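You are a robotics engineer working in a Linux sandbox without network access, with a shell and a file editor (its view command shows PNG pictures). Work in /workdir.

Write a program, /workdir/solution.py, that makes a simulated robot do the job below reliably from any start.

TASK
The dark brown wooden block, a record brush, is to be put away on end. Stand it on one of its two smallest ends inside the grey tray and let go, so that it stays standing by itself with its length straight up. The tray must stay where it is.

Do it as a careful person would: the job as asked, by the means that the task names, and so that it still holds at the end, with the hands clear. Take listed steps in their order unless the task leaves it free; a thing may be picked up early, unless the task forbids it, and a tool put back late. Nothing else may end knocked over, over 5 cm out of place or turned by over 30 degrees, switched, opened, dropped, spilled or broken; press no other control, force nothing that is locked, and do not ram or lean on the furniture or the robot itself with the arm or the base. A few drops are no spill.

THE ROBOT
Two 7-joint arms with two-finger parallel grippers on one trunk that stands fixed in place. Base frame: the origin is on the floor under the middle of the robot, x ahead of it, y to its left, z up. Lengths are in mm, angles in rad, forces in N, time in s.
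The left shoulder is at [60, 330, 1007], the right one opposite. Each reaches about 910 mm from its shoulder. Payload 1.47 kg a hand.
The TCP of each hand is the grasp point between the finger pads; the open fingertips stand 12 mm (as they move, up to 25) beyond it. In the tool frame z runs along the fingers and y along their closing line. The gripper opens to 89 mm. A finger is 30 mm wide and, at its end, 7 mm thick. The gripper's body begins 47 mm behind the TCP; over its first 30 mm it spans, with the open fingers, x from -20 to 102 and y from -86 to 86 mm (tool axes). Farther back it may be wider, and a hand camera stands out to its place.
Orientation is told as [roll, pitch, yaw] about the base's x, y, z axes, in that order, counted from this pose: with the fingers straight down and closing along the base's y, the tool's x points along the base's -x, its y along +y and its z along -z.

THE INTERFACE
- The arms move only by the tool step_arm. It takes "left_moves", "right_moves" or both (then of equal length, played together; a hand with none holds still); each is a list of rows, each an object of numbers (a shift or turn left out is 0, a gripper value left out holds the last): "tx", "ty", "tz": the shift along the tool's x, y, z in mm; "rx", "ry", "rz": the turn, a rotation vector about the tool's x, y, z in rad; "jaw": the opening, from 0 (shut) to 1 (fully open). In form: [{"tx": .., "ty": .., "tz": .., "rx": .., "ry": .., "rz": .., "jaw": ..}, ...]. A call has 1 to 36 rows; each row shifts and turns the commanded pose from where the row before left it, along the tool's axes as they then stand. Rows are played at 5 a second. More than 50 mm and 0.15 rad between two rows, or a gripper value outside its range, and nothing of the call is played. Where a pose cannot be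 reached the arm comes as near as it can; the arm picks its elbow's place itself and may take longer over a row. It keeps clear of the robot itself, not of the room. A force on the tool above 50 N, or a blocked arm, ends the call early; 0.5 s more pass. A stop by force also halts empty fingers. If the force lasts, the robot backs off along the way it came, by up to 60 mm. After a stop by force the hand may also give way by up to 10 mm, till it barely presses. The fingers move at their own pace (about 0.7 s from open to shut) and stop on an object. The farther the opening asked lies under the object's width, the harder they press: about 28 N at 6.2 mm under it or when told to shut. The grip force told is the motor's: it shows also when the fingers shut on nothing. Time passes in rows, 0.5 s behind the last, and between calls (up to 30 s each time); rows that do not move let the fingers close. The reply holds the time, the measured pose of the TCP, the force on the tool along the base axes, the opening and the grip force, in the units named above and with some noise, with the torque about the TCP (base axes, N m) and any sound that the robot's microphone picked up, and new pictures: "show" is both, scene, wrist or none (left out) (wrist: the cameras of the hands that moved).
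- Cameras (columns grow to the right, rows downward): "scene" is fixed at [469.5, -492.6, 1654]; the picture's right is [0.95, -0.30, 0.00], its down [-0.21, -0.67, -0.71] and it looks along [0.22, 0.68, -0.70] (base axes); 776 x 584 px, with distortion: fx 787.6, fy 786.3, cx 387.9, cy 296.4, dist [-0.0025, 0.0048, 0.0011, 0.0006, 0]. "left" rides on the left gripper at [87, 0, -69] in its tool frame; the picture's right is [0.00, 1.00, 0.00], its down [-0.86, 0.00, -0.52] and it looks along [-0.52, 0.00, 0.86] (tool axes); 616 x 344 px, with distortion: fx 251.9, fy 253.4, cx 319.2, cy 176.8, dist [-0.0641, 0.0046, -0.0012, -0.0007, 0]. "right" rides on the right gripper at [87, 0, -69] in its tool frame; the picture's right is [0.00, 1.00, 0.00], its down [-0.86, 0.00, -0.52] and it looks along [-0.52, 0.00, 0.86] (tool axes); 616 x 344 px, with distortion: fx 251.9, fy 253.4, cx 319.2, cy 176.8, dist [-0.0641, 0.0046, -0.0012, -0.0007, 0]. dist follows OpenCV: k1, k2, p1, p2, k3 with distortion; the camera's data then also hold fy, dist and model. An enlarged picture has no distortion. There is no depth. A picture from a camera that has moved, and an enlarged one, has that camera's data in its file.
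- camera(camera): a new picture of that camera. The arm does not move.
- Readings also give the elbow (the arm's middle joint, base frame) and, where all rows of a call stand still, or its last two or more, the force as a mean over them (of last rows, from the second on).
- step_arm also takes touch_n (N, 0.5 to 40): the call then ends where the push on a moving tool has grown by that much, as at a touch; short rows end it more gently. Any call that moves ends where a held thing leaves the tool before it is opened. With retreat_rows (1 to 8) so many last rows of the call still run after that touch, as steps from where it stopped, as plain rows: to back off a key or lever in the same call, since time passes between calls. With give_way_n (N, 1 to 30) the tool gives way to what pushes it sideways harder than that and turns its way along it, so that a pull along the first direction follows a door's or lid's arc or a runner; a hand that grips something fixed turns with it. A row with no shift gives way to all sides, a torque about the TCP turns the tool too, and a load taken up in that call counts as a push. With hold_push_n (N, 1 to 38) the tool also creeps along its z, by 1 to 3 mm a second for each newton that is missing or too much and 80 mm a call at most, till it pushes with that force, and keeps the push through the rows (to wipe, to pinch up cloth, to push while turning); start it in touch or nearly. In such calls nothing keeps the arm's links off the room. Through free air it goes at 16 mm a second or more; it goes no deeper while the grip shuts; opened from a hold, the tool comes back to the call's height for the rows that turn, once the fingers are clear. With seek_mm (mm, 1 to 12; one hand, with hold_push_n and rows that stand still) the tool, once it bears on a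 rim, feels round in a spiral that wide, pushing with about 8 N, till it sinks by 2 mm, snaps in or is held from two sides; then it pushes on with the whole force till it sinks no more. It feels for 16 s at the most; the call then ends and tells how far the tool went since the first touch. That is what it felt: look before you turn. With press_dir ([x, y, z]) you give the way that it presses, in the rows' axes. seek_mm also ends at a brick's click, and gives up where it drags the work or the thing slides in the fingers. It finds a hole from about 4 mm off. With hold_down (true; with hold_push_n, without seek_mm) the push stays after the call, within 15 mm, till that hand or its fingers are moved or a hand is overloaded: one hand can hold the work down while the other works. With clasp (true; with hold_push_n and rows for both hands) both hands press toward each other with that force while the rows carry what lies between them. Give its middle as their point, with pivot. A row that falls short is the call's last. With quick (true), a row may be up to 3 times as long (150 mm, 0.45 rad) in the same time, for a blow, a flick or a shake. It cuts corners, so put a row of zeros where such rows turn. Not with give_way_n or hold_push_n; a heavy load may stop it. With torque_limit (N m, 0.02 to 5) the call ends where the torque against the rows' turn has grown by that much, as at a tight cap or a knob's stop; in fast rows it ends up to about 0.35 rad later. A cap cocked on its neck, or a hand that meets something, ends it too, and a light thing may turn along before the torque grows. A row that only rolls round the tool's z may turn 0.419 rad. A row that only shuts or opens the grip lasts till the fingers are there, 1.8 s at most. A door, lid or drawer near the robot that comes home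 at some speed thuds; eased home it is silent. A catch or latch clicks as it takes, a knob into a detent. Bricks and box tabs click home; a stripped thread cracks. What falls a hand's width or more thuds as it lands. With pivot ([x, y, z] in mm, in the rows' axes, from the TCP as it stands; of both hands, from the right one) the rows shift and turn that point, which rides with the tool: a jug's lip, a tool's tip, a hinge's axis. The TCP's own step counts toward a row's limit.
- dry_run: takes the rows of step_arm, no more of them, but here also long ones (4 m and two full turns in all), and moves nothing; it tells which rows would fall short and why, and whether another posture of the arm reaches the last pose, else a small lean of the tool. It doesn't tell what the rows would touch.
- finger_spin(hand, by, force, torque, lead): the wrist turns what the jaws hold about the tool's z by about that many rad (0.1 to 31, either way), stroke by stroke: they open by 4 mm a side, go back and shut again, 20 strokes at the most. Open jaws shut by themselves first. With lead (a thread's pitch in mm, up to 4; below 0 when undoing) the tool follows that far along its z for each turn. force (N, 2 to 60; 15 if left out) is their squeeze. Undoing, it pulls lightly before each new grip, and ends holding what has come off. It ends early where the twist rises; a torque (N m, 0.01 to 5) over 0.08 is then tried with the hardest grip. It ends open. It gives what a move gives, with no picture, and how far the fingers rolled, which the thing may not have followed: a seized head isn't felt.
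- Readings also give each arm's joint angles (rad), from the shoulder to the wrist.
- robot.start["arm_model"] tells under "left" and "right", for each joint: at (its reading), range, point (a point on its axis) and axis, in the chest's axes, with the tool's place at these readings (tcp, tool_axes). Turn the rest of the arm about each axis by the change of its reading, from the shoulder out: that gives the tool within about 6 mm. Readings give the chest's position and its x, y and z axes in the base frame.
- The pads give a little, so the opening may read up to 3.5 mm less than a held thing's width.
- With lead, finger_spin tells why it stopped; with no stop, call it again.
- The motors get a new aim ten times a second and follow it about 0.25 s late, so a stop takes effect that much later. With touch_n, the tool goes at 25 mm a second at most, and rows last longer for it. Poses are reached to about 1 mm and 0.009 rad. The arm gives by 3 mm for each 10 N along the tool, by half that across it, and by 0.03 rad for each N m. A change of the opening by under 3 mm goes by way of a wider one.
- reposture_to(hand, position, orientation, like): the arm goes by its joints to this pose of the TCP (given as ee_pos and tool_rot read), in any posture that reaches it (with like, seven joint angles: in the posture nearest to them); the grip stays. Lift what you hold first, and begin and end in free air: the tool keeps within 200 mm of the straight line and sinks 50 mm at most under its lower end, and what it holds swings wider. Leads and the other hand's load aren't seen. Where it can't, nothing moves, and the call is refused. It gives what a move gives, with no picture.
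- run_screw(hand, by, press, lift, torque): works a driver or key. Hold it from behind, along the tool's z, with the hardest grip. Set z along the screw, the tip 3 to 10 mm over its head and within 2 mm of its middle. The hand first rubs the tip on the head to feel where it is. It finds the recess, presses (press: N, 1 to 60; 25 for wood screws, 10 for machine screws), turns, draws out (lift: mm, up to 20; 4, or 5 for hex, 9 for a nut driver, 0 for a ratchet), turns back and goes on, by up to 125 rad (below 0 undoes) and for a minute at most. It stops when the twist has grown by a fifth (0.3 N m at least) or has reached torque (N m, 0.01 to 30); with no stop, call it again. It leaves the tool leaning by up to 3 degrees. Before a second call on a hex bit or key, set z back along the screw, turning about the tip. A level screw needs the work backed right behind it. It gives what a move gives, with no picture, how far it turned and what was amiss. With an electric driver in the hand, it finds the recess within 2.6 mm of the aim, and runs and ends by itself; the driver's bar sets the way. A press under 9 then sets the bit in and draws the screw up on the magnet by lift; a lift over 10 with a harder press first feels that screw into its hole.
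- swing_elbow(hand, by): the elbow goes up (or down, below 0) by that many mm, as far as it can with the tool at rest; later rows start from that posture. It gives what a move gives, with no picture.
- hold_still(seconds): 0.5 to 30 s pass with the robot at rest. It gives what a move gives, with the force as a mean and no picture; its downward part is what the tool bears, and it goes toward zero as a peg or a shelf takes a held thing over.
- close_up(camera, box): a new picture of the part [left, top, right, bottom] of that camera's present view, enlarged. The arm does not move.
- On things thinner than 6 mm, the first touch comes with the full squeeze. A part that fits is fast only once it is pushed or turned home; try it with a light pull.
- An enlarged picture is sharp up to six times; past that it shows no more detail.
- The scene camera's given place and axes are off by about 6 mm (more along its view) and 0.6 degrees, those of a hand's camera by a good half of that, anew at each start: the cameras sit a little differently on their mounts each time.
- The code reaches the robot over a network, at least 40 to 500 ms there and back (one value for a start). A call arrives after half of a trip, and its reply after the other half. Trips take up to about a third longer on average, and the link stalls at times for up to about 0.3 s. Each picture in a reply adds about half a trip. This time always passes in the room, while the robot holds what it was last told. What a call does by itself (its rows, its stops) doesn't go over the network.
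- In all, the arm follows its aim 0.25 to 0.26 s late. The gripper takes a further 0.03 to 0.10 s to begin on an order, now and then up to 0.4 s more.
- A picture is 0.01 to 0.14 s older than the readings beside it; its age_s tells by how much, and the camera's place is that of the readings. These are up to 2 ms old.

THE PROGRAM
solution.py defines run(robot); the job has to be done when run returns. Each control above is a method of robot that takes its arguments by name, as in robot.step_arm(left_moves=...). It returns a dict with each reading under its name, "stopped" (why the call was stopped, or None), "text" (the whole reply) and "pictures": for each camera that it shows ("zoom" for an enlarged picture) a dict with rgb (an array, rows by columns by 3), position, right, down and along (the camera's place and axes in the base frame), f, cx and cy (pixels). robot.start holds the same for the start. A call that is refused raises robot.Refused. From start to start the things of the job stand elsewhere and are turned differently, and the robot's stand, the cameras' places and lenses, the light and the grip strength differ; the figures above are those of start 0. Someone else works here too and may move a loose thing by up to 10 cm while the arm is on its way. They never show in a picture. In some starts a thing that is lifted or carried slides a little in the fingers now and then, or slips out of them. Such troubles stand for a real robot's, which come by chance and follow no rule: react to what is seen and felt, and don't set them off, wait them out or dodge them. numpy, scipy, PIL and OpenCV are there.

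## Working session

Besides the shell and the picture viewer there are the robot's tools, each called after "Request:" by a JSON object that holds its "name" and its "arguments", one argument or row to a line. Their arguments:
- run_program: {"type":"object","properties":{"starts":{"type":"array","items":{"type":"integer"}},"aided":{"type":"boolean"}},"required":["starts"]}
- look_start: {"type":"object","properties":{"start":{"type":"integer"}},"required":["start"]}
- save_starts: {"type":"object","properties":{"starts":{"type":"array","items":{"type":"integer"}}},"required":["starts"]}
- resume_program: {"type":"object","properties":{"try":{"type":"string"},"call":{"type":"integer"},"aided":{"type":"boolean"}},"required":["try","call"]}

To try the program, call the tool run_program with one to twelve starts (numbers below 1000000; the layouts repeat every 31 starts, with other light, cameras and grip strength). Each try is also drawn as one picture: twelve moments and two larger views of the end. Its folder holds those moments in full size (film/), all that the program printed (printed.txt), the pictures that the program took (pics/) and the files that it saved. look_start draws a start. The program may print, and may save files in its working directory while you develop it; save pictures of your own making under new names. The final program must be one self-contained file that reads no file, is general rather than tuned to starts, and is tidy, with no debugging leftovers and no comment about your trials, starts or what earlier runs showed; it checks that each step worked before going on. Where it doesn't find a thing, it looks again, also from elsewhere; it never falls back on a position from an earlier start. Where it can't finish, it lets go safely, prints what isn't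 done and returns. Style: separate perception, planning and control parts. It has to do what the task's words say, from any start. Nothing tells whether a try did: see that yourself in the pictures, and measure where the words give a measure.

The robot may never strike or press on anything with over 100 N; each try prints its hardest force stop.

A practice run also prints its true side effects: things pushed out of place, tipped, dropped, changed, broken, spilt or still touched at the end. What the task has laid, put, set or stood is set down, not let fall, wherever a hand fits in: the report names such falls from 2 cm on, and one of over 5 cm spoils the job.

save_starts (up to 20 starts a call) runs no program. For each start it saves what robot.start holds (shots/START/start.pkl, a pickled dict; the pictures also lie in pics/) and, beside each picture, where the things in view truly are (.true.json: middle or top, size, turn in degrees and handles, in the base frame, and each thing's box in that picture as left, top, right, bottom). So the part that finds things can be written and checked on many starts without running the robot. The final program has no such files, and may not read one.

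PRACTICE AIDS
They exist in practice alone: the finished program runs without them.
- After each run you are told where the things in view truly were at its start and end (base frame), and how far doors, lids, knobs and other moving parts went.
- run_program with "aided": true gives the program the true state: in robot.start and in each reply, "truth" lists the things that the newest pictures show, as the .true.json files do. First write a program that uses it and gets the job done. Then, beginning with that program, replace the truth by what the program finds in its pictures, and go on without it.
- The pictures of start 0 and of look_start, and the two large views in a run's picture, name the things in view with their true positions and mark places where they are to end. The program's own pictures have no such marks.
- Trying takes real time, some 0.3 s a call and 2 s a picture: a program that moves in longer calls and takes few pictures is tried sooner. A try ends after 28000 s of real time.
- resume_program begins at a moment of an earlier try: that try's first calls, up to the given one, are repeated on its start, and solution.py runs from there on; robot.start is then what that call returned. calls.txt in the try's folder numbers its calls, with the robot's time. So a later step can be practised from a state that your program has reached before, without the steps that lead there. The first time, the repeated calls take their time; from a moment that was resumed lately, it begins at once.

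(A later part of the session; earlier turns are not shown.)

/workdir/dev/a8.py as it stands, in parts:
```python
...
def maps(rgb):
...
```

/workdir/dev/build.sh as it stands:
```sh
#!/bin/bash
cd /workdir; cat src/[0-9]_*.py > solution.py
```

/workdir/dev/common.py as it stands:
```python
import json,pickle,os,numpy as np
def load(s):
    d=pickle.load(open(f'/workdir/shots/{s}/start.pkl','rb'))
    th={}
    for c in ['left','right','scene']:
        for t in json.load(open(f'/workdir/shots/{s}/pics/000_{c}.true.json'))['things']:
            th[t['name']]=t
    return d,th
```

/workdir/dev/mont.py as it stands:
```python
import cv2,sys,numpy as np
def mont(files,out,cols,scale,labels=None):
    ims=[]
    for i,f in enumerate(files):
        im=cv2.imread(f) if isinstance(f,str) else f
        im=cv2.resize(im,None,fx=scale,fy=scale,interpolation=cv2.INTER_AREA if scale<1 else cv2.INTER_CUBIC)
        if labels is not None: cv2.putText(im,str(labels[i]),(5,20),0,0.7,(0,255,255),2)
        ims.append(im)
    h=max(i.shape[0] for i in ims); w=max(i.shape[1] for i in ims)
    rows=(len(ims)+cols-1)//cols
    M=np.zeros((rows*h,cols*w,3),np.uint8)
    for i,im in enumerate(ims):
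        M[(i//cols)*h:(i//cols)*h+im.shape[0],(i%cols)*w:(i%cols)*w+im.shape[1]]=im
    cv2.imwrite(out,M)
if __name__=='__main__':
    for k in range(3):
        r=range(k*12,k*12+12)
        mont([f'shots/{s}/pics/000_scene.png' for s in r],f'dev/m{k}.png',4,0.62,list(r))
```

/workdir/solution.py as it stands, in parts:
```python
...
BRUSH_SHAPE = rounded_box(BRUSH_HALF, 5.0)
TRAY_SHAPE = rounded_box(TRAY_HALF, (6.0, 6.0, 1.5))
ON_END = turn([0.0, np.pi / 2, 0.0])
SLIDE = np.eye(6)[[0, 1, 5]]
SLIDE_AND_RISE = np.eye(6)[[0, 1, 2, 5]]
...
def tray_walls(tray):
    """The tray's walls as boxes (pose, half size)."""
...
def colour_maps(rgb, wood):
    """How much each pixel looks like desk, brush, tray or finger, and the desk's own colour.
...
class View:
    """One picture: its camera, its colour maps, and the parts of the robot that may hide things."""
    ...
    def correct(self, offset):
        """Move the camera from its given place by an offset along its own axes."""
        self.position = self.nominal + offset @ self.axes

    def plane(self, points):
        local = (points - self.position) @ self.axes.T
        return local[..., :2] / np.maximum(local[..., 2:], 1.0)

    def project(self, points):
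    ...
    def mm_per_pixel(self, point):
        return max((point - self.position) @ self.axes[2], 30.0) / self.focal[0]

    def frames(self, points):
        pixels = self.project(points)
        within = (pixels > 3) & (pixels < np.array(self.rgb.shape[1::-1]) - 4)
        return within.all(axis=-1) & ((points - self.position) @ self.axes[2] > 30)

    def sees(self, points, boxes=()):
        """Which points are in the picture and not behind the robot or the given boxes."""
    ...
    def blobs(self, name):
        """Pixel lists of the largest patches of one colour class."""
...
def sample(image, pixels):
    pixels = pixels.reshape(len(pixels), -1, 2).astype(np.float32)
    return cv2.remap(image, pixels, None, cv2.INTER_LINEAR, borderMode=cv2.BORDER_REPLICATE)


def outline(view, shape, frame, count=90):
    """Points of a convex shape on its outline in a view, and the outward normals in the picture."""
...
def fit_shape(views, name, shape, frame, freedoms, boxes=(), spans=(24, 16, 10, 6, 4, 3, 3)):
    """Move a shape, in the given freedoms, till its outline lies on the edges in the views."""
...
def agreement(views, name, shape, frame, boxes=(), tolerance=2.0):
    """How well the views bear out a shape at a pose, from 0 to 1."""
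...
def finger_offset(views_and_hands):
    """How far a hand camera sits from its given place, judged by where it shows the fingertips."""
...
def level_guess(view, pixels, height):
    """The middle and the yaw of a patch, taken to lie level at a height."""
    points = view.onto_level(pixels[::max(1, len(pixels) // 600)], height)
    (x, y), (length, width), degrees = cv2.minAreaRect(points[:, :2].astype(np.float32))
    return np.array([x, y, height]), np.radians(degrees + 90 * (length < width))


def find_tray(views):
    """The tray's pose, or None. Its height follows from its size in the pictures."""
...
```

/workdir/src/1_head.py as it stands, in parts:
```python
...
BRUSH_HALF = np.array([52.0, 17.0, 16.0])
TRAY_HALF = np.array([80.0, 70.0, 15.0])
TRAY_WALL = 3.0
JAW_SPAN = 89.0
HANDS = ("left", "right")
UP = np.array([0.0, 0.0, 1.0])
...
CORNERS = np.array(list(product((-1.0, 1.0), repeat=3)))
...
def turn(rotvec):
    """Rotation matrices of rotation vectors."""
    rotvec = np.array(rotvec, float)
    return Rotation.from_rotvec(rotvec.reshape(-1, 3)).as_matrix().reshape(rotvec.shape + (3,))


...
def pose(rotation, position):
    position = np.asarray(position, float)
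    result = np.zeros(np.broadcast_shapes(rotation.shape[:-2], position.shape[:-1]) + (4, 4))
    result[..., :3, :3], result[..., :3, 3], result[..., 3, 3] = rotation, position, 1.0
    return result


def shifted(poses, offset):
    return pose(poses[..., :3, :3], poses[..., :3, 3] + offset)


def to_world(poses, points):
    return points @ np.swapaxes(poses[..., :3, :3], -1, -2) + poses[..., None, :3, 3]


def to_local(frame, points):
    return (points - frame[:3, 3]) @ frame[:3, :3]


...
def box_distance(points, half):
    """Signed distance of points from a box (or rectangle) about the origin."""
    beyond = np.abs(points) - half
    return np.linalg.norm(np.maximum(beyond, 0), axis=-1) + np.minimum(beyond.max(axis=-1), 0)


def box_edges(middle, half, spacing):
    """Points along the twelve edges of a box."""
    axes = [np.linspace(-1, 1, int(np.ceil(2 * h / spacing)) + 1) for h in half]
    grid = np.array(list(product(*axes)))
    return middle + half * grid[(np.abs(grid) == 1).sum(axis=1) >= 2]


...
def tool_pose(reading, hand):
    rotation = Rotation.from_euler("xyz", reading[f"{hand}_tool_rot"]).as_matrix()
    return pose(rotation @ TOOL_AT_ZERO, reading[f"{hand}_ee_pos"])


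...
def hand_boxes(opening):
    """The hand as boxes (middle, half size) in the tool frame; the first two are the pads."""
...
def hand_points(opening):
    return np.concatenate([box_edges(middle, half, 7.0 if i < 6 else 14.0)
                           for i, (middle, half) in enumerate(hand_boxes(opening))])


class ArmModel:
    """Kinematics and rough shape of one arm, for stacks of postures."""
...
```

View /workdir/dev/m4.png

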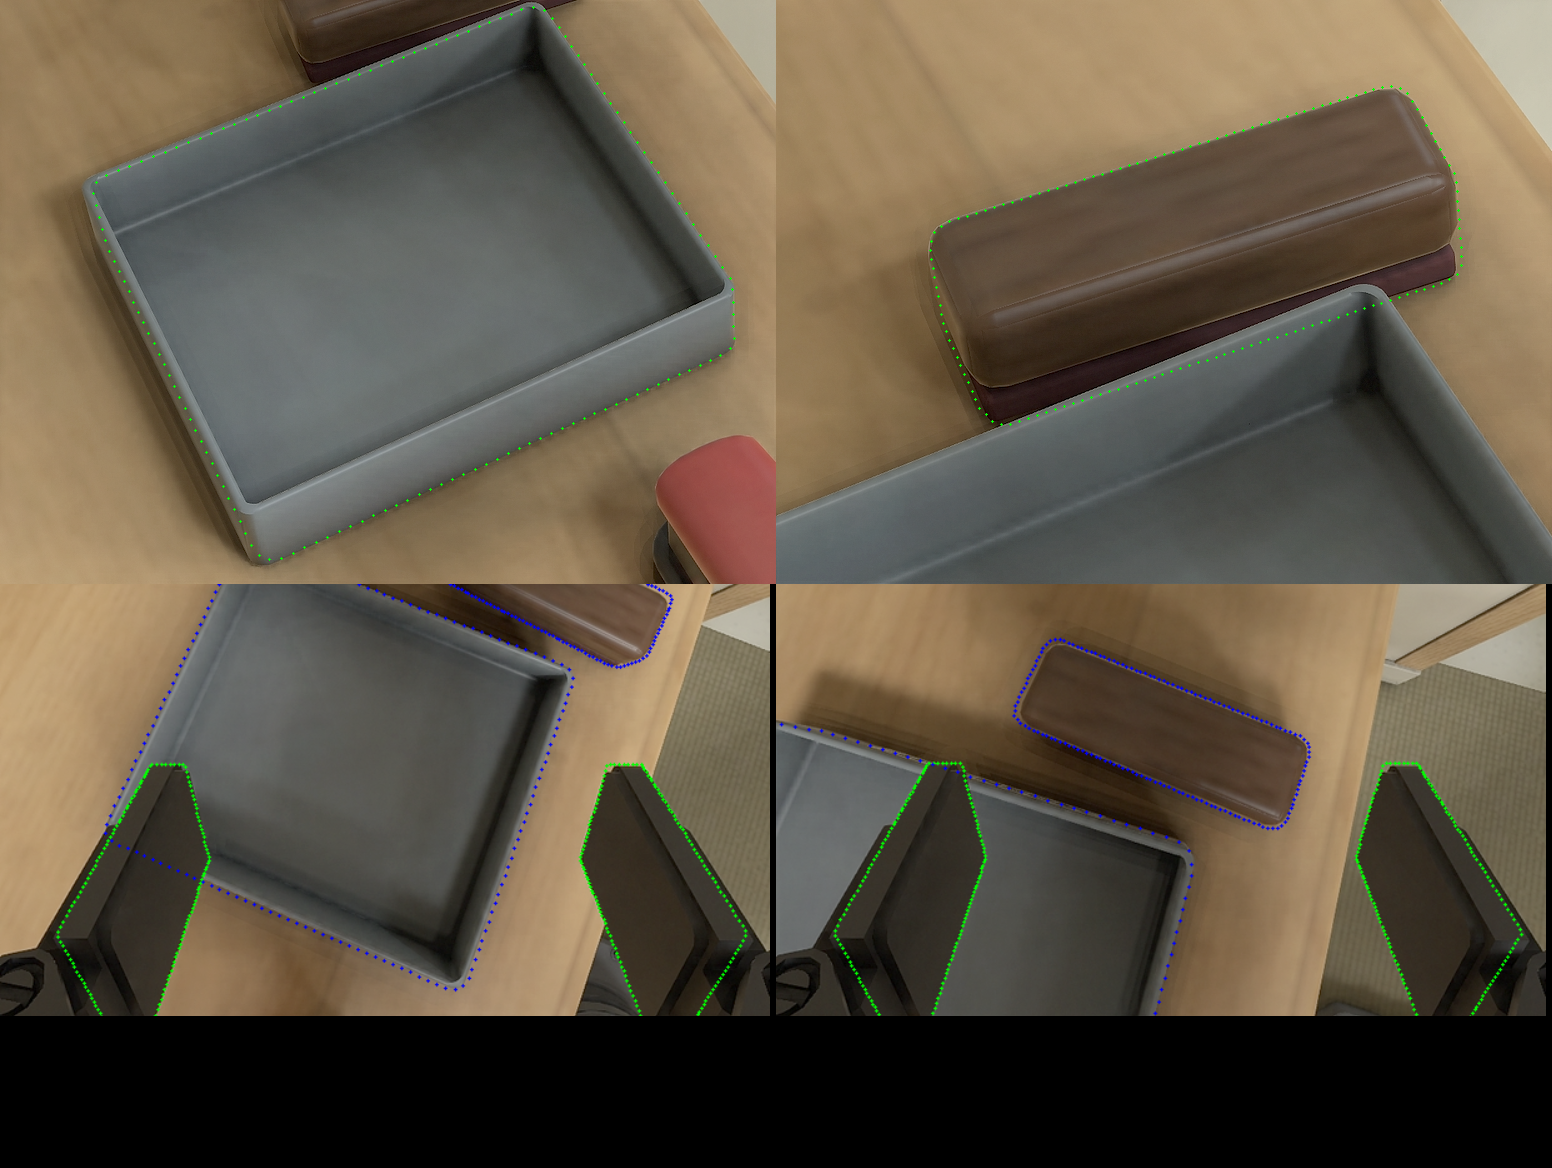

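```bash
cd /workdir/src; python3 - <<'E'
s=open('1_head.py').read()
s=s.replace("TRAY_WALL = 3.0\n","TRAY_WALL = 3.0\nTRAY_FLOOR = 5.0\n")
s=s.replace('''def box_edges(middle, half, spacing):
    """Points along the twelve edges of a box."""
    axes = [np.linspace(-1, 1, int(np.ceil(2 * h / spacing)) + 1) for h in half]
    grid = np.array(list(product(*axes)))
    return middle + half * grid[(np.abs(grid) == 1).sum(axis=1) >= 2]
''','''def box_points(half, spacing, faces=False):
    """Points along the edges of a box about the origin, or all over its faces."""
    axes = [np.linspace(-1, 1, int(np.ceil(2 * h / spacing)) + 1) for h in half]
    grid = np.array(list(product(*axes)))
    return half * grid[(np.abs(grid) == 1).sum(axis=1) >= (1 if faces else 2)]
''')
s=s.replace('''    return np.concatenate([box_edges(middle, half, 7.0 if i < 6 else 14.0)
                           for i, (middle, half) in enumerate(hand_boxes(opening))])
''','''    """Points on the hand in the tool frame, densest on the fingers."""
    return np.concatenate([middle + box_points(half, 8.0 if i < 6 else 18.0, faces=i < 2)
                           for i, (middle, half) in enumerate(hand_boxes(opening))])
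''')
open('1_head.py','w').write(s)
E
cat > 3_perception.py <<'E'
def in_tray(tray, points, margin=0.0):
    return box_distance(to_local(tray, points)[..., :2], TRAY_HALF[:2]) < -margin


def ground(tray, points):
    """The height of what bears things under the points: the tray's floor or the desk."""
    return tray[2, 3] - TRAY_HALF[2] + TRAY_FLOOR * in_tray(tray, points)


def resting_guesses(view, pixels, tray):
    """Poses, lying and standing, in which a brush at rest could show as this patch."""
    guesses = []
    for attitude, height, turns in ((np.eye(3), BRUSH_HALF[2], 1), (ON_END, BRUSH_HALF[0], 3)):
        middle, _ = level_guess(view, pixels, tray[2, 3] - TRAY_HALF[2] + height)
        middle, yaw = level_guess(view, pixels, ground(tray, middle) + height)
        guesses += [pose(turn(UP * (yaw + k * np.pi / 6)) @ attitude, middle) for k in range(turns)]
    return guesses


def find_brush(views, tray, expected=None):
    """The pose of the brush at rest (lying, standing or leaning on the tray), or None."""
    walls = tray_walls(tray)

    def tried(guess, freedoms):
        brush = fit_shape(views, "brush", BRUSH_SHAPE, guess, freedoms, walls)
        return agreement(views, "brush", BRUSH_SHAPE, brush, walls), brush

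    def settled(brush):
        lowest = to_world(brush, CORNERS * BRUSH_HALF)[:, 2].min()
        return shifted(brush, UP * (ground(tray, brush[:3, 3]) - lowest))

    fits = [(0.0, None)]
    if expected is not None and np.abs(expected[2, :3]).max() > 0.999:
        fits.append(tried(settled(expected), SLIDE))
        if fits[-1][0] > 0.7:
            return fits[-1][1]
    leaning = [] if expected is None else [expected]
    for view in views:
        for pixels in view.blobs("brush"):
            guesses = resting_guesses(view, pixels, tray)
            middle = guesses[0][:3, 3]
            area = len(pixels) * view.mm_per_pixel(middle) ** 2
            if 400 < area < 14000 and np.linalg.norm(middle - tray[:3, 3]) < 700:
                fits += [tried(guess, SLIDE) for guess in guesses]
                if in_tray(tray, middle, margin=-60.0):
                    leaning += [shifted(guesses[0] @ pose(turn([0, tilt, 0]), np.zeros(3)), 18 * UP)
                                for tilt in (-0.35, 0.0, 0.35)]
    score, brush = max(fits, key=lambda fit: fit[0])
    if score < 0.75 and len(views) > 1:
        for free_score, free in (tried(guess, FREE) for guess in leaning):
            if free_score - 0.12 > score and in_tray(tray, free[:3, 3], margin=-60.0):
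                score, brush = free_score - 0.12, free
    return brush if score > 0.35 else None


def find_held_brush(views, tray, tool, expected):
    """The pose in the tool frame of the brush between the shut fingers, or None.

    The pads leave it free only to slide and to turn in their own plane.
    """
    across, closing, along = tool[:3, :3].T
    freedoms = np.array([[*across, 0, 0, 0], [*along, 0, 0, 0], [0, 0, 0, *closing]])
    walls, best, best_score = tray_walls(tray), None, 0.35
    for swing, slide in product((0.0, -0.35, 0.35, -0.7, 0.7), (0.0, 20.0)):
        guess = tool @ pose(turn([0, swing, 0]), np.zeros(3)) @ expected
        brush = fit_shape(views, "brush", BRUSH_SHAPE, shifted(guess, slide * guess[:3, 0]),
                          freedoms, walls, spans=(16, 10, 6, 4, 3, 3, 2, 2))
        score = agreement(views, "brush", BRUSH_SHAPE, brush, walls)
        if score > best_score:
            best, best_score = np.linalg.inv(tool) @ brush, score + 0.03
        if best_score > 0.75:
            break
    return best


class DeskMap:
    """Where the desk is bare and where other things stand on it, carved out of the pictures."""

    CELL, CELLS, LEVELS = 8.0, 150, 13

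    def __init__(self, tray):
        self.corner = tray[:3, 3] - [self.CELL * self.CELLS / 2] * np.array([1, 1, 0])
        self.corner[2] -= TRAY_HALF[2]
        cells = np.indices((self.CELLS, self.CELLS, self.LEVELS))
        self.voxels = self.corner + self.CELL * np.moveaxis(cells, 0, -1)
        self.empty = np.zeros(self.voxels.shape[:3], bool)
        self.votes = np.zeros((2, self.CELLS, self.CELLS))
        self.bare = np.zeros((self.CELLS, self.CELLS), bool)
        self.room = None

    def add(self, views, tray, brush):
        """Take in views; the tray and the brush are known by their shapes and left out."""
        floor = self.voxels[:, :, 0]
        for view in views:
            known = np.zeros(view.rgb.shape[:2], np.uint8)
            for frame, half in ((tray, TRAY_HALF), (brush, BRUSH_HALF)):
                if frame is not None:
                    corners = view.project(to_world(frame, CORNERS * (half + 7))).astype(np.int32)
                    cv2.fillConvexPoly(known, cv2.convexHull(corners), 1)
            desk = cv2.medianBlur((view.maps["desk"] > 0.5).astype(np.uint8), 5)
            open_to_view = cv2.erode(desk | known, np.ones((3, 3), np.uint8))
            pixels = view.project(self.voxels)
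            self.empty |= view.frames(self.voxels) & (
                sample(open_to_view, pixels).reshape(self.empty.shape) > 0)
            seen = view.sees(floor.reshape(-1, 3)).reshape(self.bare.shape)
            seen &= sample(known, pixels[:, :, 0]) == 0
            wooden = sample(desk, pixels[:, :, 0]) > 0
            self.votes += [seen & wooden, seen & ~wooden]
        self._update()

    def _update(self):
        wooden, other = self.votes
        labels, _ = ndimage.label(ndimage.binary_opening((wooden >= 2) & (wooden >= 3 * other),
                                                         iterations=2))
        largest = labels == np.bincount(labels.ravel(), weights=labels.ravel() > 0).argmax()
        self.bare = largest & (labels > 0)
        top = np.zeros(self.bare.shape, np.uint8)
        if self.bare.any():
            cv2.fillConvexPoly(top, cv2.convexHull(np.argwhere(self.bare)[:, ::-1].astype(np.int32)), 1)
        covered = ndimage.binary_opening(~self.empty[:, :, 0] & (top > 0), np.ones((2, 2)))
        covered &= ndimage.binary_dilation(ndimage.binary_opening(covered, np.ones((3, 3))))
        solid = np.maximum.accumulate(~self.empty[:, :, ::-1], axis=2)[:, :, ::-1]
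        solid = np.pad(solid & covered[..., None], ((0, 0), (0, 0), (0, 16)))
        solid[0, 0, 0] = True
        self.room = self.CELL * (ndimage.distance_transform_edt(~solid) - 0.5)

    def _index(self, points):
        return np.moveaxis((points - self.corner) / self.CELL, -1, 0)

    def distance(self, points):
        return ndimage.map_coordinates(self.room, self._index(points), order=1, mode="nearest")

    def is_bare(self, points):
        return ndimage.map_coordinates(self.bare, self._index(points)[:2], order=0)


class Eyes:
    """Turns the robot's replies into views, and keeps what is known of the tray and the desk."""

    def __init__(self, arms):
        self.arms = arms
        self.wood = {}
        self.offsets = {camera: np.zeros(3) for camera in ("scene", *HANDS)}
        self.finger_views = {hand: [] for hand in HANDS}
        self.tray = None
        self.desk = None

    def views(self, pictures, readings):
        boxes, spheres = [], []
        for hand in HANDS:
            tool = tool_pose(readings, hand)
            boxes += [(tool @ pose(np.eye(3), middle), half + 1.0)
                      for middle, half in hand_boxes(readings[f"{hand}_grip_width"])]
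            middles, radii = self.arms[hand].spheres(np.array([readings[f"{hand}_joint angles"]]))
            spheres.append((middles[0], radii + 4.0))
        spheres = tuple(map(np.concatenate, zip(*spheres)))
        views = []
        for camera, picture in pictures.items():
            maps, self.wood[camera] = colour_maps(picture["rgb"], self.wood.get(camera))
            view = View(camera, picture, maps, boxes, spheres)
            if camera in HANDS:
                self._calibrate_hand_camera(view, readings)
            view.correct(self.offsets[camera])
            views.append(view)
        return views

    def _calibrate_hand_camera(self, view, readings):
        hand, earlier = view.camera, self.finger_views[view.camera]
        opening = readings[f"{hand}_grip_width"]
        if len(earlier) < 3 and opening > JAW_SPAN - 2:
            earlier.append((view, tool_pose(readings, hand), opening))
            self.offsets[hand] = finger_offset(earlier)

    def locate_tray(self, views):
        """Find the tray anew; it also tells the desk's height and how the scene camera sits."""
        tray = find_tray(views)
        if tray is not None:
            self.tray = tray
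            self._align_scene_camera(views)
            self.desk = self.desk or DeskMap(tray)
        return tray is not None

    def track_tray(self, views):
        """Refine the tray's pose from a hand camera's view, or search for it if it is gone."""
        close = [view for view in views if view.camera in HANDS]
        shown = sum(view.sees(to_world(self.tray, outline(view, TRAY_SHAPE, self.tray)[0])).mean()
                    for view in close)
        if shown > 0.35:
            tray = fit_shape(close, "tray", TRAY_SHAPE, self.tray,
                             SLIDE_AND_RISE if shown > 0.7 else SLIDE, spans=(10, 6, 4, 3, 3, 2))
            if agreement(close, "tray", TRAY_SHAPE, tray) > 0.45:
                self.tray = tray
                self._align_scene_camera(views)
            else:
                self.locate_tray(views)

    def _align_scene_camera(self, views):
        for view in views:
            if view.camera == "scene":
                seen = view.sees(to_world(self.tray, outline(view, TRAY_SHAPE, self.tray)[0]))
                tray = fit_shape([view], "tray", TRAY_SHAPE, self.tray, SLIDE)
                if seen.mean() > 0.6 and agreement([view], "tray", TRAY_SHAPE, tray) > 0.5:
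                    self.offsets["scene"] += view.axes @ (self.tray[:3, 3] - tray[:3, 3])
                    view.correct(self.offsets["scene"])


E
../dev/build.sh; cd ../dev; cat > t3.py <<'E'
import sys,time;sys.path.insert(0,'/workdir')
from solution import *
from common import load
from mont import mont
np.set_printoptions(precision=1,suppress=True,linewidth=200)
def yawerr(T,y): return round(float((np.degrees(np.arctan2(T[1,0],T[0,0]))-y+90)%180-90),1)
def start(s):
    d,th=load(s);eyes=Eyes({h:ArmModel(d,h) for h in HANDS});V=eyes.views(d['pictures'],d)
    if not eyes.locate_tray(V): return d,th,eyes,V,None
    B=find_brush(V,eyes.tray);eyes.desk.add(V,eyes.tray,B)
    return d,th,eyes,V,B
def deskpic(eyes):
    m=eyes.desk;h=(m.room<0).sum(2);im=np.zeros((150,150,3),'u1');im[m.bare]=(0,90,0);im[h>0]=cv2.applyColorMap((h*19).astype('u1'),cv2.COLORMAP_JET)[h>0]
    for T,hf in((eyes.tray,TRAY_HALF),):
        i=m._index(to_world(T,box_points(hf,4))).round().astype(int);im[i[0],i[1]]=255
    return im[::-1,::-1].copy()
if __name__=='__main__':
  ims=[];ET=[];EB=[]
  R=range(int(sys.argv[1]),int(sys.argv[2]))
  for s in R:
    t0=time.time();d,th,eyes,V,B=start(s);t=th['recycling tray'];b=th['record brush']
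    if eyes.tray is None: print(s,'NO TRAY');continue
    T=eyes.tray;ET.append(np.r_[T[:3,3]-t['centre'],yawerr(T,t['yaw'])]);ims.append(deskpic(eyes))
    if B is None: print(s,'NO BRUSH');continue
    EB.append(np.r_[B[:3,3]-b['centre'],yawerr(B,b['yaw'])]);sc=agreement(V,'brush',BRUSH_SHAPE,B,tray_walls(T))
    if np.abs(ET[-1]).max()>7 or np.abs(EB[-1]).max()>8 or sc<.55: print(s,ET[-1],EB[-1],round(sc,2),round(B[2,0],2),round(time.time()-t0,1))
  print(np.mean(ET,0),np.std(ET,0),np.mean(EB,0),np.std(EB,0),time.time()-t0)
  mont(ims[:32],'m4.png',8,1.5,list(R))
E
python3 t3.py 0 40
```

```text
0 [  5.2   1.6 -12.6  -0.5] [  4.5  -1.9 -12.6   4. ] 0.52 0.0 6.5
5 [-9.7 -0.5  4.6  0.3] [-20.   -2.3   4.6  -2.1] 0.48 0.0 5.6
8 [ 11.9   1.9 -12.8  -0.4] [ 12.8   0.2 -12.8  -0.5] 0.86 0.0 6.5
10 [ 3.   2.2  0.9 -0.4] [ 8.3 -0.4  0.9  0.5] 0.52 0.0 6.1
14 NO TRAY
16 [ 7.2  1.3 -7.6 -0. ] [ 9.4  1.9 -7.6  0.2] 0.66 0.0 5.3
18 [ 6.9  1.7 -9.4 -0.4] [ 8.4 -1.9 -9.4 -1.2] 0.79 0.0 4.8
19 [-9.5  2.1  5.5 -0.3] [-10.3   1.1   5.5   1.9] 0.73 0.0 5.8
25 [ 0.3  0.4 -7.7 -0.3] [ 5.7 -0.7 -7.7 -0.5] 0.69 0.0 5.4
26 [-5.  -0.1 -0.2 -0.1] [-8.1 -0.8 -0.2 -1.9] 0.86 0.0 7.1
28 [ 6.6 -0.2 -7.1 -0.7] [ 6.4 -1.4 -7.1  1.4] 0.5 0.0 4.8
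29 [-9.3 -1.8  3.3 -0.2] [-8.9 -0.   3.3  1.5] 0.54 0.0 8.2
39 [-0.2 -1.3  1.2 -0.5] [-2.3 -2.4  1.2 -0.3] 0.49 0.0 7.3
[ 0.5 -0.8 -3.1 -0.2] [4.3 1.7 4.  0.4] [-0.  -1.  -3.1  0. ] [5.8 1.5 4.  1.5] 7.302656173706055
```

View /workdir/dev/m4.png

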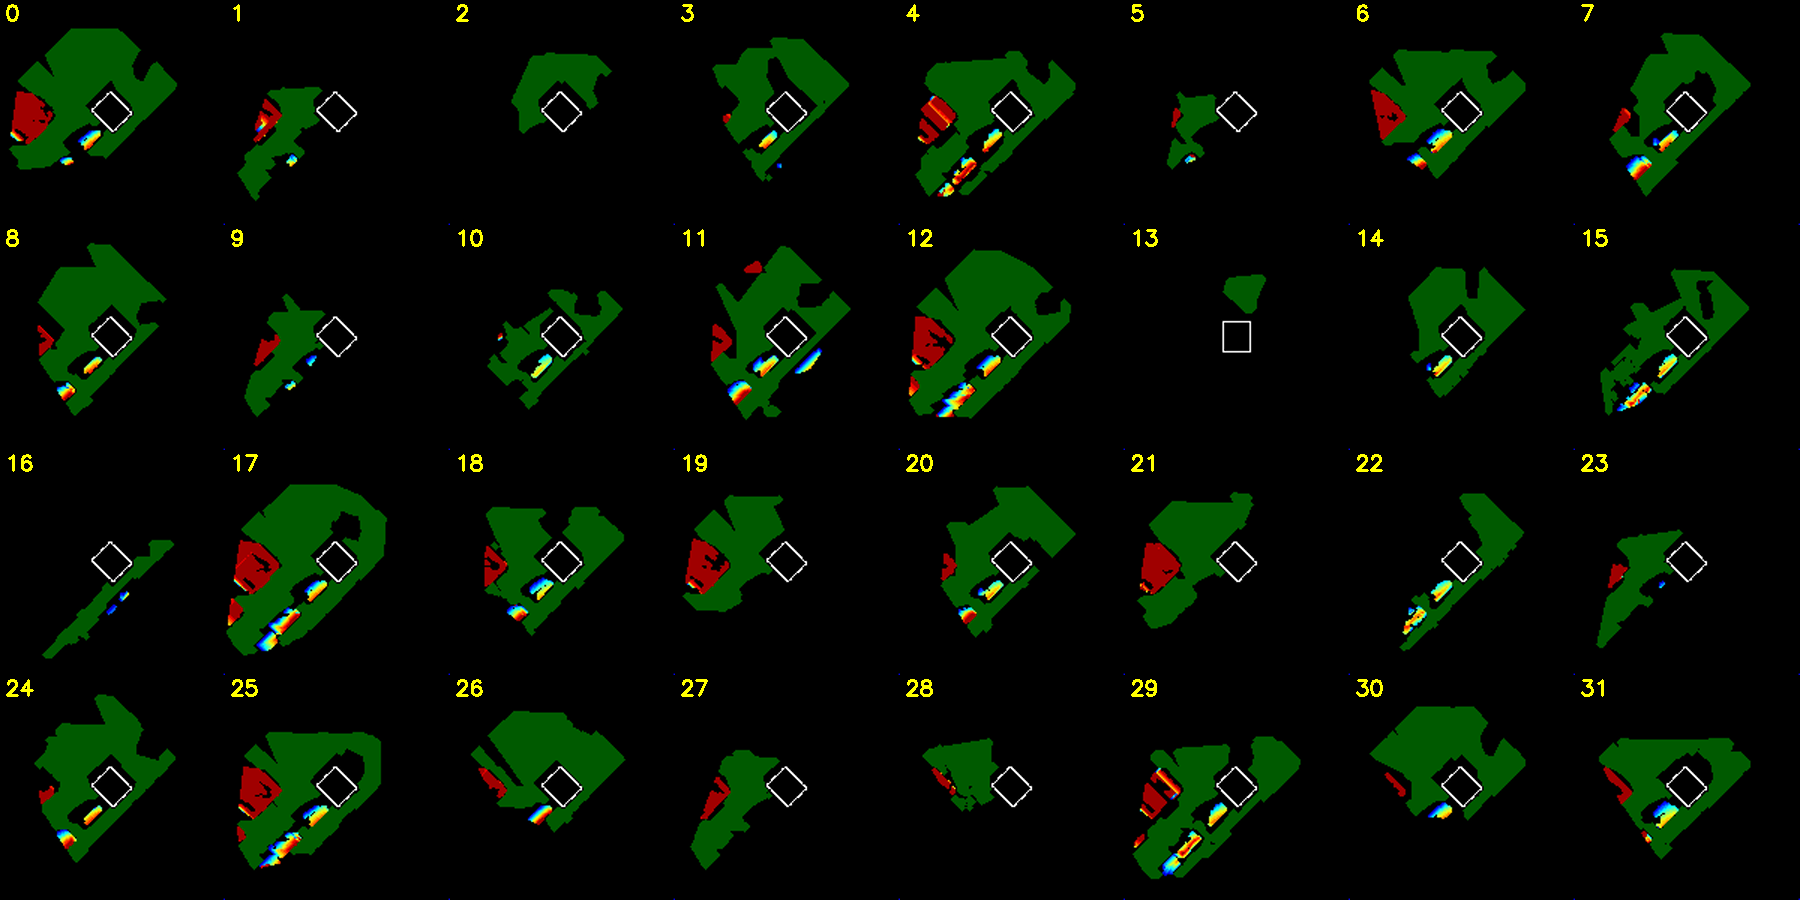

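```bash
cd /workdir && ls -la . src dev runs && cat src/1_head.py
```

```text
.:
total 72
drwxr-xr-x  8 agent agent  4096 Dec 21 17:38 .
drwxr-xr-x 22 root  root   4096 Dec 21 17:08 ..
drwxr-xr-x  2 agent agent  4096 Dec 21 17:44 dev
drwxr-xr-x  2 agent agent  4096 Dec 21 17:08 pics
drwxr-xr-x  5 agent agent  4096 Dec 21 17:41 runs
drwxr-xr-x 42 agent agent  4096 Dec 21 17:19 shots
-rw-r--r--  1 agent agent 35496 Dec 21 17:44 solution.py
drwxr-xr-x  2 agent agent  4096 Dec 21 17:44 src
drwxr-xr-x  3 agent agent  4096 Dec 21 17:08 start0
-rw-r--r--  1 agent agent   810 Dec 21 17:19 tab.py

dev:
total 10808
drwxr-xr-x 2 agent agent    4096 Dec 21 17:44 .
drwxr-xr-x 8 agent agent    4096 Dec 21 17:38 ..
-rw-r--r-- 1 agent agent    1218 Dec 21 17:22 a1.py
-rw-r--r-- 1 agent agent    1457 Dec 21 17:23 a2.py
-rw-r--r-- 1 agent agent     792 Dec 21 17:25 a3.py
-rw-r--r-- 1 agent agent     959 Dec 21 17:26 a4.py
-rw-r--r-- 1 agent agent    1697 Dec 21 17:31 a5.py
-rw-r--r-- 1 agent agent     638 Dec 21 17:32 a6.py
-rw-r--r-- 1 agent agent    2065 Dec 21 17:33 a7.py
-rw-r--r-- 1 agent agent     901 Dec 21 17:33 a8.py
-rwxr-xr-x 1 agent agent      58 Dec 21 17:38 build.sh
-rw-r--r-- 1 agent agent     292 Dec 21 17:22 common.py
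-rw-r--r-- 1 agent agent 2609658 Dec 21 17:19 m0.png
-rw-r--r-- 1 agent agent 2763343 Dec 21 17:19 m1.png
-rw-r--r-- 1 agent agent 2774064 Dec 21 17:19 m2.png
-rw-r--r-- 1 agent agent 2573520 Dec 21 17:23 m3.png
-rw-r--r-- 1 agent agent  265764 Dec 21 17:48 m4.png
-rw-r--r-- 1 agent agent     840 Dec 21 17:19 mont.py
-rw-r--r-- 1 agent agent    3551 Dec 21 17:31 probe2.py
-rw-r--r-- 1 agent agent    1418 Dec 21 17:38 t1.py
-rw-r--r-- 1 agent agent    1387 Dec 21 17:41 t2.py
-rw-r--r-- 1 agent agent    1611 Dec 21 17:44 t3.py

runs:
total 20
drwxr-xr-x 5 agent agent 4096 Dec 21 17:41 .
drwxr-xr-x 8 agent agent 4096 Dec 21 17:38 ..
drwxr-xr-x 4 agent agent 4096 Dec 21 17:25 003_start1
drwxr-xr-x 4 agent agent 4096 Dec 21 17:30 004_start18
drwxr-xr-x 4 agent agent 4096 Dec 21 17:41 005_start21

src:
total 48
drwxr-xr-x 2 agent agent  4096 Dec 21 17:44 .
drwxr-xr-x 8 agent agent  4096 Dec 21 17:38 ..
-rw-r--r-- 1 agent agent 11113 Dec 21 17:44 1_head.py
-rw-r--r-- 1 agent agent 14451 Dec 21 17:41 2_perception.py
-rw-r--r-- 1 agent agent  9932 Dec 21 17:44 3_perception.py
"""Stand the record brush on end inside the grey tray.

The brush is gripped near one end with the fingers slanted along it, so that a half roll of the
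wrist turns it upright. A brush that the arm cannot meet squarely is pinched askew, which swings
it into line; if that hold is poor, the brush is drawn to a better place and gripped anew.

Parts: geometry, robot model, perception, planning, control. Units are mm, rad and N. A pose is a
4 x 4 matrix in the base frame; most functions also take stacks of poses.
"""
from dataclasses import dataclass
from itertools import product

import cv2
import numpy as np
from scipy import ndimage
from scipy.spatial.transform import Rotation

BRUSH_HALF = np.array([52.0, 17.0, 16.0])
TRAY_HALF = np.array([80.0, 70.0, 15.0])
TRAY_WALL = 3.0
TRAY_FLOOR = 5.0
JAW_SPAN = 89.0
HANDS = ("left", "right")
UP = np.array([0.0, 0.0, 1.0])


# =============================================================================================
# Geometry
# =============================================================================================

CORNERS = np.array(list(product((-1.0, 1.0), repeat=3)))


def unit(vectors):
    return vectors / np.maximum(np.linalg.norm(vectors, axis=-1, keepdims=True), 1e-9)


def turn(rotvec):
    """Rotation matrices of rotation vectors."""
    rotvec = np.array(rotvec, float)
    return Rotation.from_rotvec(rotvec.reshape(-1, 3)).as_matrix().reshape(rotvec.shape + (3,))


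def rotvec_of(rotation):
    return Rotation.from_matrix(rotation.reshape(-1, 3, 3)).as_rotvec().reshape(rotation.shape[:-1])


def pose(rotation, position):
    position = np.asarray(position, float)
    result = np.zeros(np.broadcast_shapes(rotation.shape[:-2], position.shape[:-1]) + (4, 4))
    result[..., :3, :3], result[..., :3, 3], result[..., 3, 3] = rotation, position, 1.0
    return result


def shifted(poses, offset):
    return pose(poses[..., :3, :3], poses[..., :3, 3] + offset)


def to_world(poses, points):
    return points @ np.swapaxes(poses[..., :3, :3], -1, -2) + poses[..., None, :3, 3]


def to_local(frame, points):
    return (points - frame[:3, 3]) @ frame[:3, :3]


def gap_between(a, b):
    """Distance and angle between poses."""
    angle = rotvec_of(np.swapaxes(a[..., :3, :3], -1, -2) @ b[..., :3, :3])
    return np.linalg.norm(a[..., :3, 3] - b[..., :3, 3], axis=-1), np.linalg.norm(angle, axis=-1)


def blend(a, b, shares):
    """Poses at the given shares of the straight way from a to b."""
    shares = np.asarray(shares, float)[:, None]
    rotation = a[:3, :3] @ turn(shares * rotvec_of(a[:3, :3].T @ b[:3, :3]))
    return pose(rotation, a[:3, 3] + shares * (b[:3, 3] - a[:3, 3]))


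def subdivide(poses, step, angle):
    """The poses after the first, with more put in between so that no step is too long."""
    parts = []
    for a, b in zip(poses[:-1], poses[1:]):
        distance, swing = gap_between(a, b)
        count = int(max(1, np.ceil(distance / step), np.ceil(swing / angle)))
        parts.append(blend(a, b, np.arange(1, count + 1) / count))
    return np.concatenate(parts)


def box_distance(points, half):
    """Signed distance of points from a box (or rectangle) about the origin."""
    beyond = np.abs(points) - half
    return np.linalg.norm(np.maximum(beyond, 0), axis=-1) + np.minimum(beyond.max(axis=-1), 0)


def box_points(half, spacing, faces=False):
    """Points along the edges of a box about the origin, or all over its faces."""
    axes = [np.linspace(-1, 1, int(np.ceil(2 * h / spacing)) + 1) for h in half]
    grid = np.array(list(product(*axes)))
    return half * grid[(np.abs(grid) == 1).sum(axis=1) >= (1 if faces else 2)]


def rounded_box(half, radii):
    """Vertices of a box whose edges are rounded, by one radius or by one for each axis."""
    bulges = unit(np.array(list(product((0.0, 1.0), repeat=3)))[1:])
    return (CORNERS[:, None] * (half + np.multiply(radii, bulges - 1))).reshape(-1, 3)


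def ramp(values, zero_at, one_at):
    return np.clip((values - zero_at) / (one_at - zero_at), 0.0, 1.0)


# =============================================================================================
# Robot model
# =============================================================================================

TOOL_AT_ZERO = np.diag([-1.0, 1.0, -1.0])
FINGER_HALF_WIDTH = 15.0


def tool_pose(reading, hand):
    rotation = Rotation.from_euler("xyz", reading[f"{hand}_tool_rot"]).as_matrix()
    return pose(rotation @ TOOL_AT_ZERO, reading[f"{hand}_ee_pos"])


def fingertip_reach(opening):
    """How far the fingertips stand beyond the TCP; they swing forward as they close."""
    return np.sqrt(55.0 ** 2 - (opening / 2 - 9.0) ** 2) - 30.0


def hand_boxes(opening):
    """The hand as boxes (middle, half size) in the tool frame; the first two are the pads."""
    inner, tip = opening / 2, fingertip_reach(opening)
    finger = [(FINGER_HALF_WIDTH, inner, inner + 7, tip - 37, tip),
              (10, inner + 7, inner + 14, tip - 37, tip - 16),
              (16, inner + 1, inner + 21, tip - 52, tip - 37),
              (16, inner + 1, inner + 33, tip - 70, tip - 52),
              (10, 30, 56 + opening / 3, tip - 102, tip - 66)]
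    spans = [(-x, x, *sorted((side * y0, side * y1)), z0, z1)
             for x, y0, y1, z0, z1 in finger for side in (-1, 1)]
    spans += [(-22, 22, -53, 53, -80, -47), (-32, 32, -53, 53, -115, -80),   # body
              (-39, 39, -53, 53, -175, -115), (-58, -30, -16, 16, -132, -72),
              (74, 102, -15, 15, -80, -60), (80, 113, -15, 15, -100, -76),   # camera
              (32, 80, -6, 6, -122, -86)]
    spans = np.array(spans, float).reshape(-1, 3, 2)
    return list(zip(spans.mean(axis=2), (spans[..., 1] - spans[..., 0]) / 2))


def hand_points(opening):
    """Points on the hand in the tool frame, densest on the fingers."""
    return np.concatenate([middle + box_points(half, 8.0 if i < 6 else 18.0, faces=i < 2)
                           for i, (middle, half) in enumerate(hand_boxes(opening))])


class ArmModel:
    """Kinematics and rough shape of one arm, for stacks of postures."""

    def __init__(self, start, hand):
        model = start["arm_model"][hand]
        chest = pose(np.array(start["chest axes"]).T, start["chest position"])
        self.zero = np.array(model["at"])
        self.low, self.high = np.array(model["range"]).T
        self.points = to_world(chest, np.array(model["point"]))
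        self.axes = unit(np.array(model["axis"]) @ chest[:3, :3].T)
        self.tool = chest @ pose(np.array(model["tool_axes"]).T, model["tcp"])
        self.shoulder, elbow, wrist = self.points[[1, 3, 4]]
        self.length = np.linalg.norm(elbow - self.shoulder) + np.linalg.norm(wrist - elbow)
        offset = to_local(self.tool, wrist)
        self.wrist_back, self.wrist_aside = -offset[2], np.hypot(offset[0], offset[1])

    def forward(self, joints):
        """Tool poses, and the points and axes of the joints."""
        moved, points, axes = pose(np.eye(3), np.zeros((len(joints), 3))), [], []
        for point, axis, angle in zip(self.points, self.axes, (joints - self.zero).T):
            points.append(to_world(moved, point[None])[:, 0])
            axes.append(moved[:, :3, :3] @ axis)
            rotation = turn(angle[:, None] * axis)
            moved = moved @ pose(rotation, point - rotation @ point)
        return moved @ self.tool, np.stack(points, axis=1), np.stack(axes, axis=1)

    def solve(self, targets, joints, rounds=60):
        """Postures near the given ones for the target poses, and by how much each misses."""
        joints = np.array(np.broadcast_to(joints, (len(targets), 7)))
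        for _ in range(rounds):
            tool, points, axes = self.forward(joints)
            twist = rotvec_of(targets[:, :3, :3] @ np.swapaxes(tool[:, :3, :3], 1, 2))
            error = np.concatenate([targets[:, :3, 3] - tool[:, :3, 3], 200 * twist], axis=1)
            miss = np.linalg.norm(error, axis=1)
            if miss.max() < 0.3:
                break
            sweep = np.concatenate([np.cross(axes, tool[:, None, :3, 3] - points), 200 * axes], 2)
            damped = np.swapaxes(sweep, 1, 2) @ sweep + 30 * np.eye(6)
            step = (sweep @ np.linalg.solve(damped, error[..., None]))[..., 0]
            step /= np.maximum(1, np.abs(step).max(axis=1, keepdims=True) / 0.2)
            joints = np.clip(joints + step, self.low + 0.04, self.high - 0.04)
        return joints, miss

    def follow(self, paths, joints):
        """Postures along each of a stack of paths, and the worst miss of each."""
        postures, worst = [], np.zeros(len(paths))
        for targets in np.swapaxes(paths, 0, 1):
            joints, miss = self.solve(targets, joints, rounds=12)
            postures.append(joints)
            worst = np.maximum(worst, miss)
        return np.stack(postures, axis=1), worst

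    def elbow_up(self, targets):
        """Postures with the elbow high, to begin the search for the target poses from."""
        towards = targets[:, :3, 3] - self.shoulder
        joints = np.tile([0.0, 0.8, 0.0, 1.3, 0.0, 0.4, 0.0], (len(targets), 1))
        joints[:, 0] = np.arctan2(towards[:, 1], towards[:, 0]) * self.axes[0, 2]
        tool, _, axes = self.forward(joints)
        have, want = tool[:, :3, 0], targets[:, :3, 0]
        joints[:, 6] = np.arctan2((np.cross(have, want) * axes[:, 6]).sum(1), (have * want).sum(1))
        return np.clip(joints, self.low + 0.1, self.high - 0.1)

    def slack(self, targets):
        """By how much the arm falls short of its full stretch at the target poses."""
        towards = targets[..., :3, 3] - self.shoulder
        along = (towards * targets[..., :3, 2]).sum(axis=-1)
        across = np.sqrt(np.maximum((towards ** 2).sum(axis=-1) - along ** 2, 0))
        return self.length - np.hypot(along - self.wrist_back, across - self.wrist_aside)

    def spheres(self, joints):
        """Middles and radii of spheres that cover the links."""
        tool, points, axes = self.forward(joints)
        shoulder, elbow, wrist = points[:, 1], points[:, 3], points[:, 4]
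        upper, hinge, pivot = points[:, 2] - shoulder, axes[:, 3], axes[:, 5]
        fore = axes[:, 4] * np.sign((axes[:, 4] * (wrist - elbow)).sum(axis=1, keepdims=True))
        flange, fingers = points[:, 6], tool[:, :3, 2]
        cover = [(shoulder + upper * share, 54) for share in (0.2, 0.45, 0.7)]
        cover += [(elbow + hinge * side, 48) for side in (-5, 45, 95)]
        cover += [((elbow + wrist - fore * 265) / 2 + hinge * 105, 40)]
        cover += [(wrist - fore * 265 + hinge * side, 48) for side in (45, 85)]
        cover += [(wrist - fore * back, 48) for back in (275, 235, 195, 160)]
        cover += [(wrist - fore * 115 + pivot * 30, 42), (wrist - fore * 60 + pivot * 55, 40)]
        cover += [(wrist + pivot * side, 43) for side in (-5, 30, 62)]
        cover += [(flange - fingers * back, 41) for back in (20, 65, 110)]
        cover += [((wrist + flange - fingers * 50) / 2, 42)]
        return np.stack([middle for middle, _ in cover], axis=1), np.array([r for _, r in cover])
```

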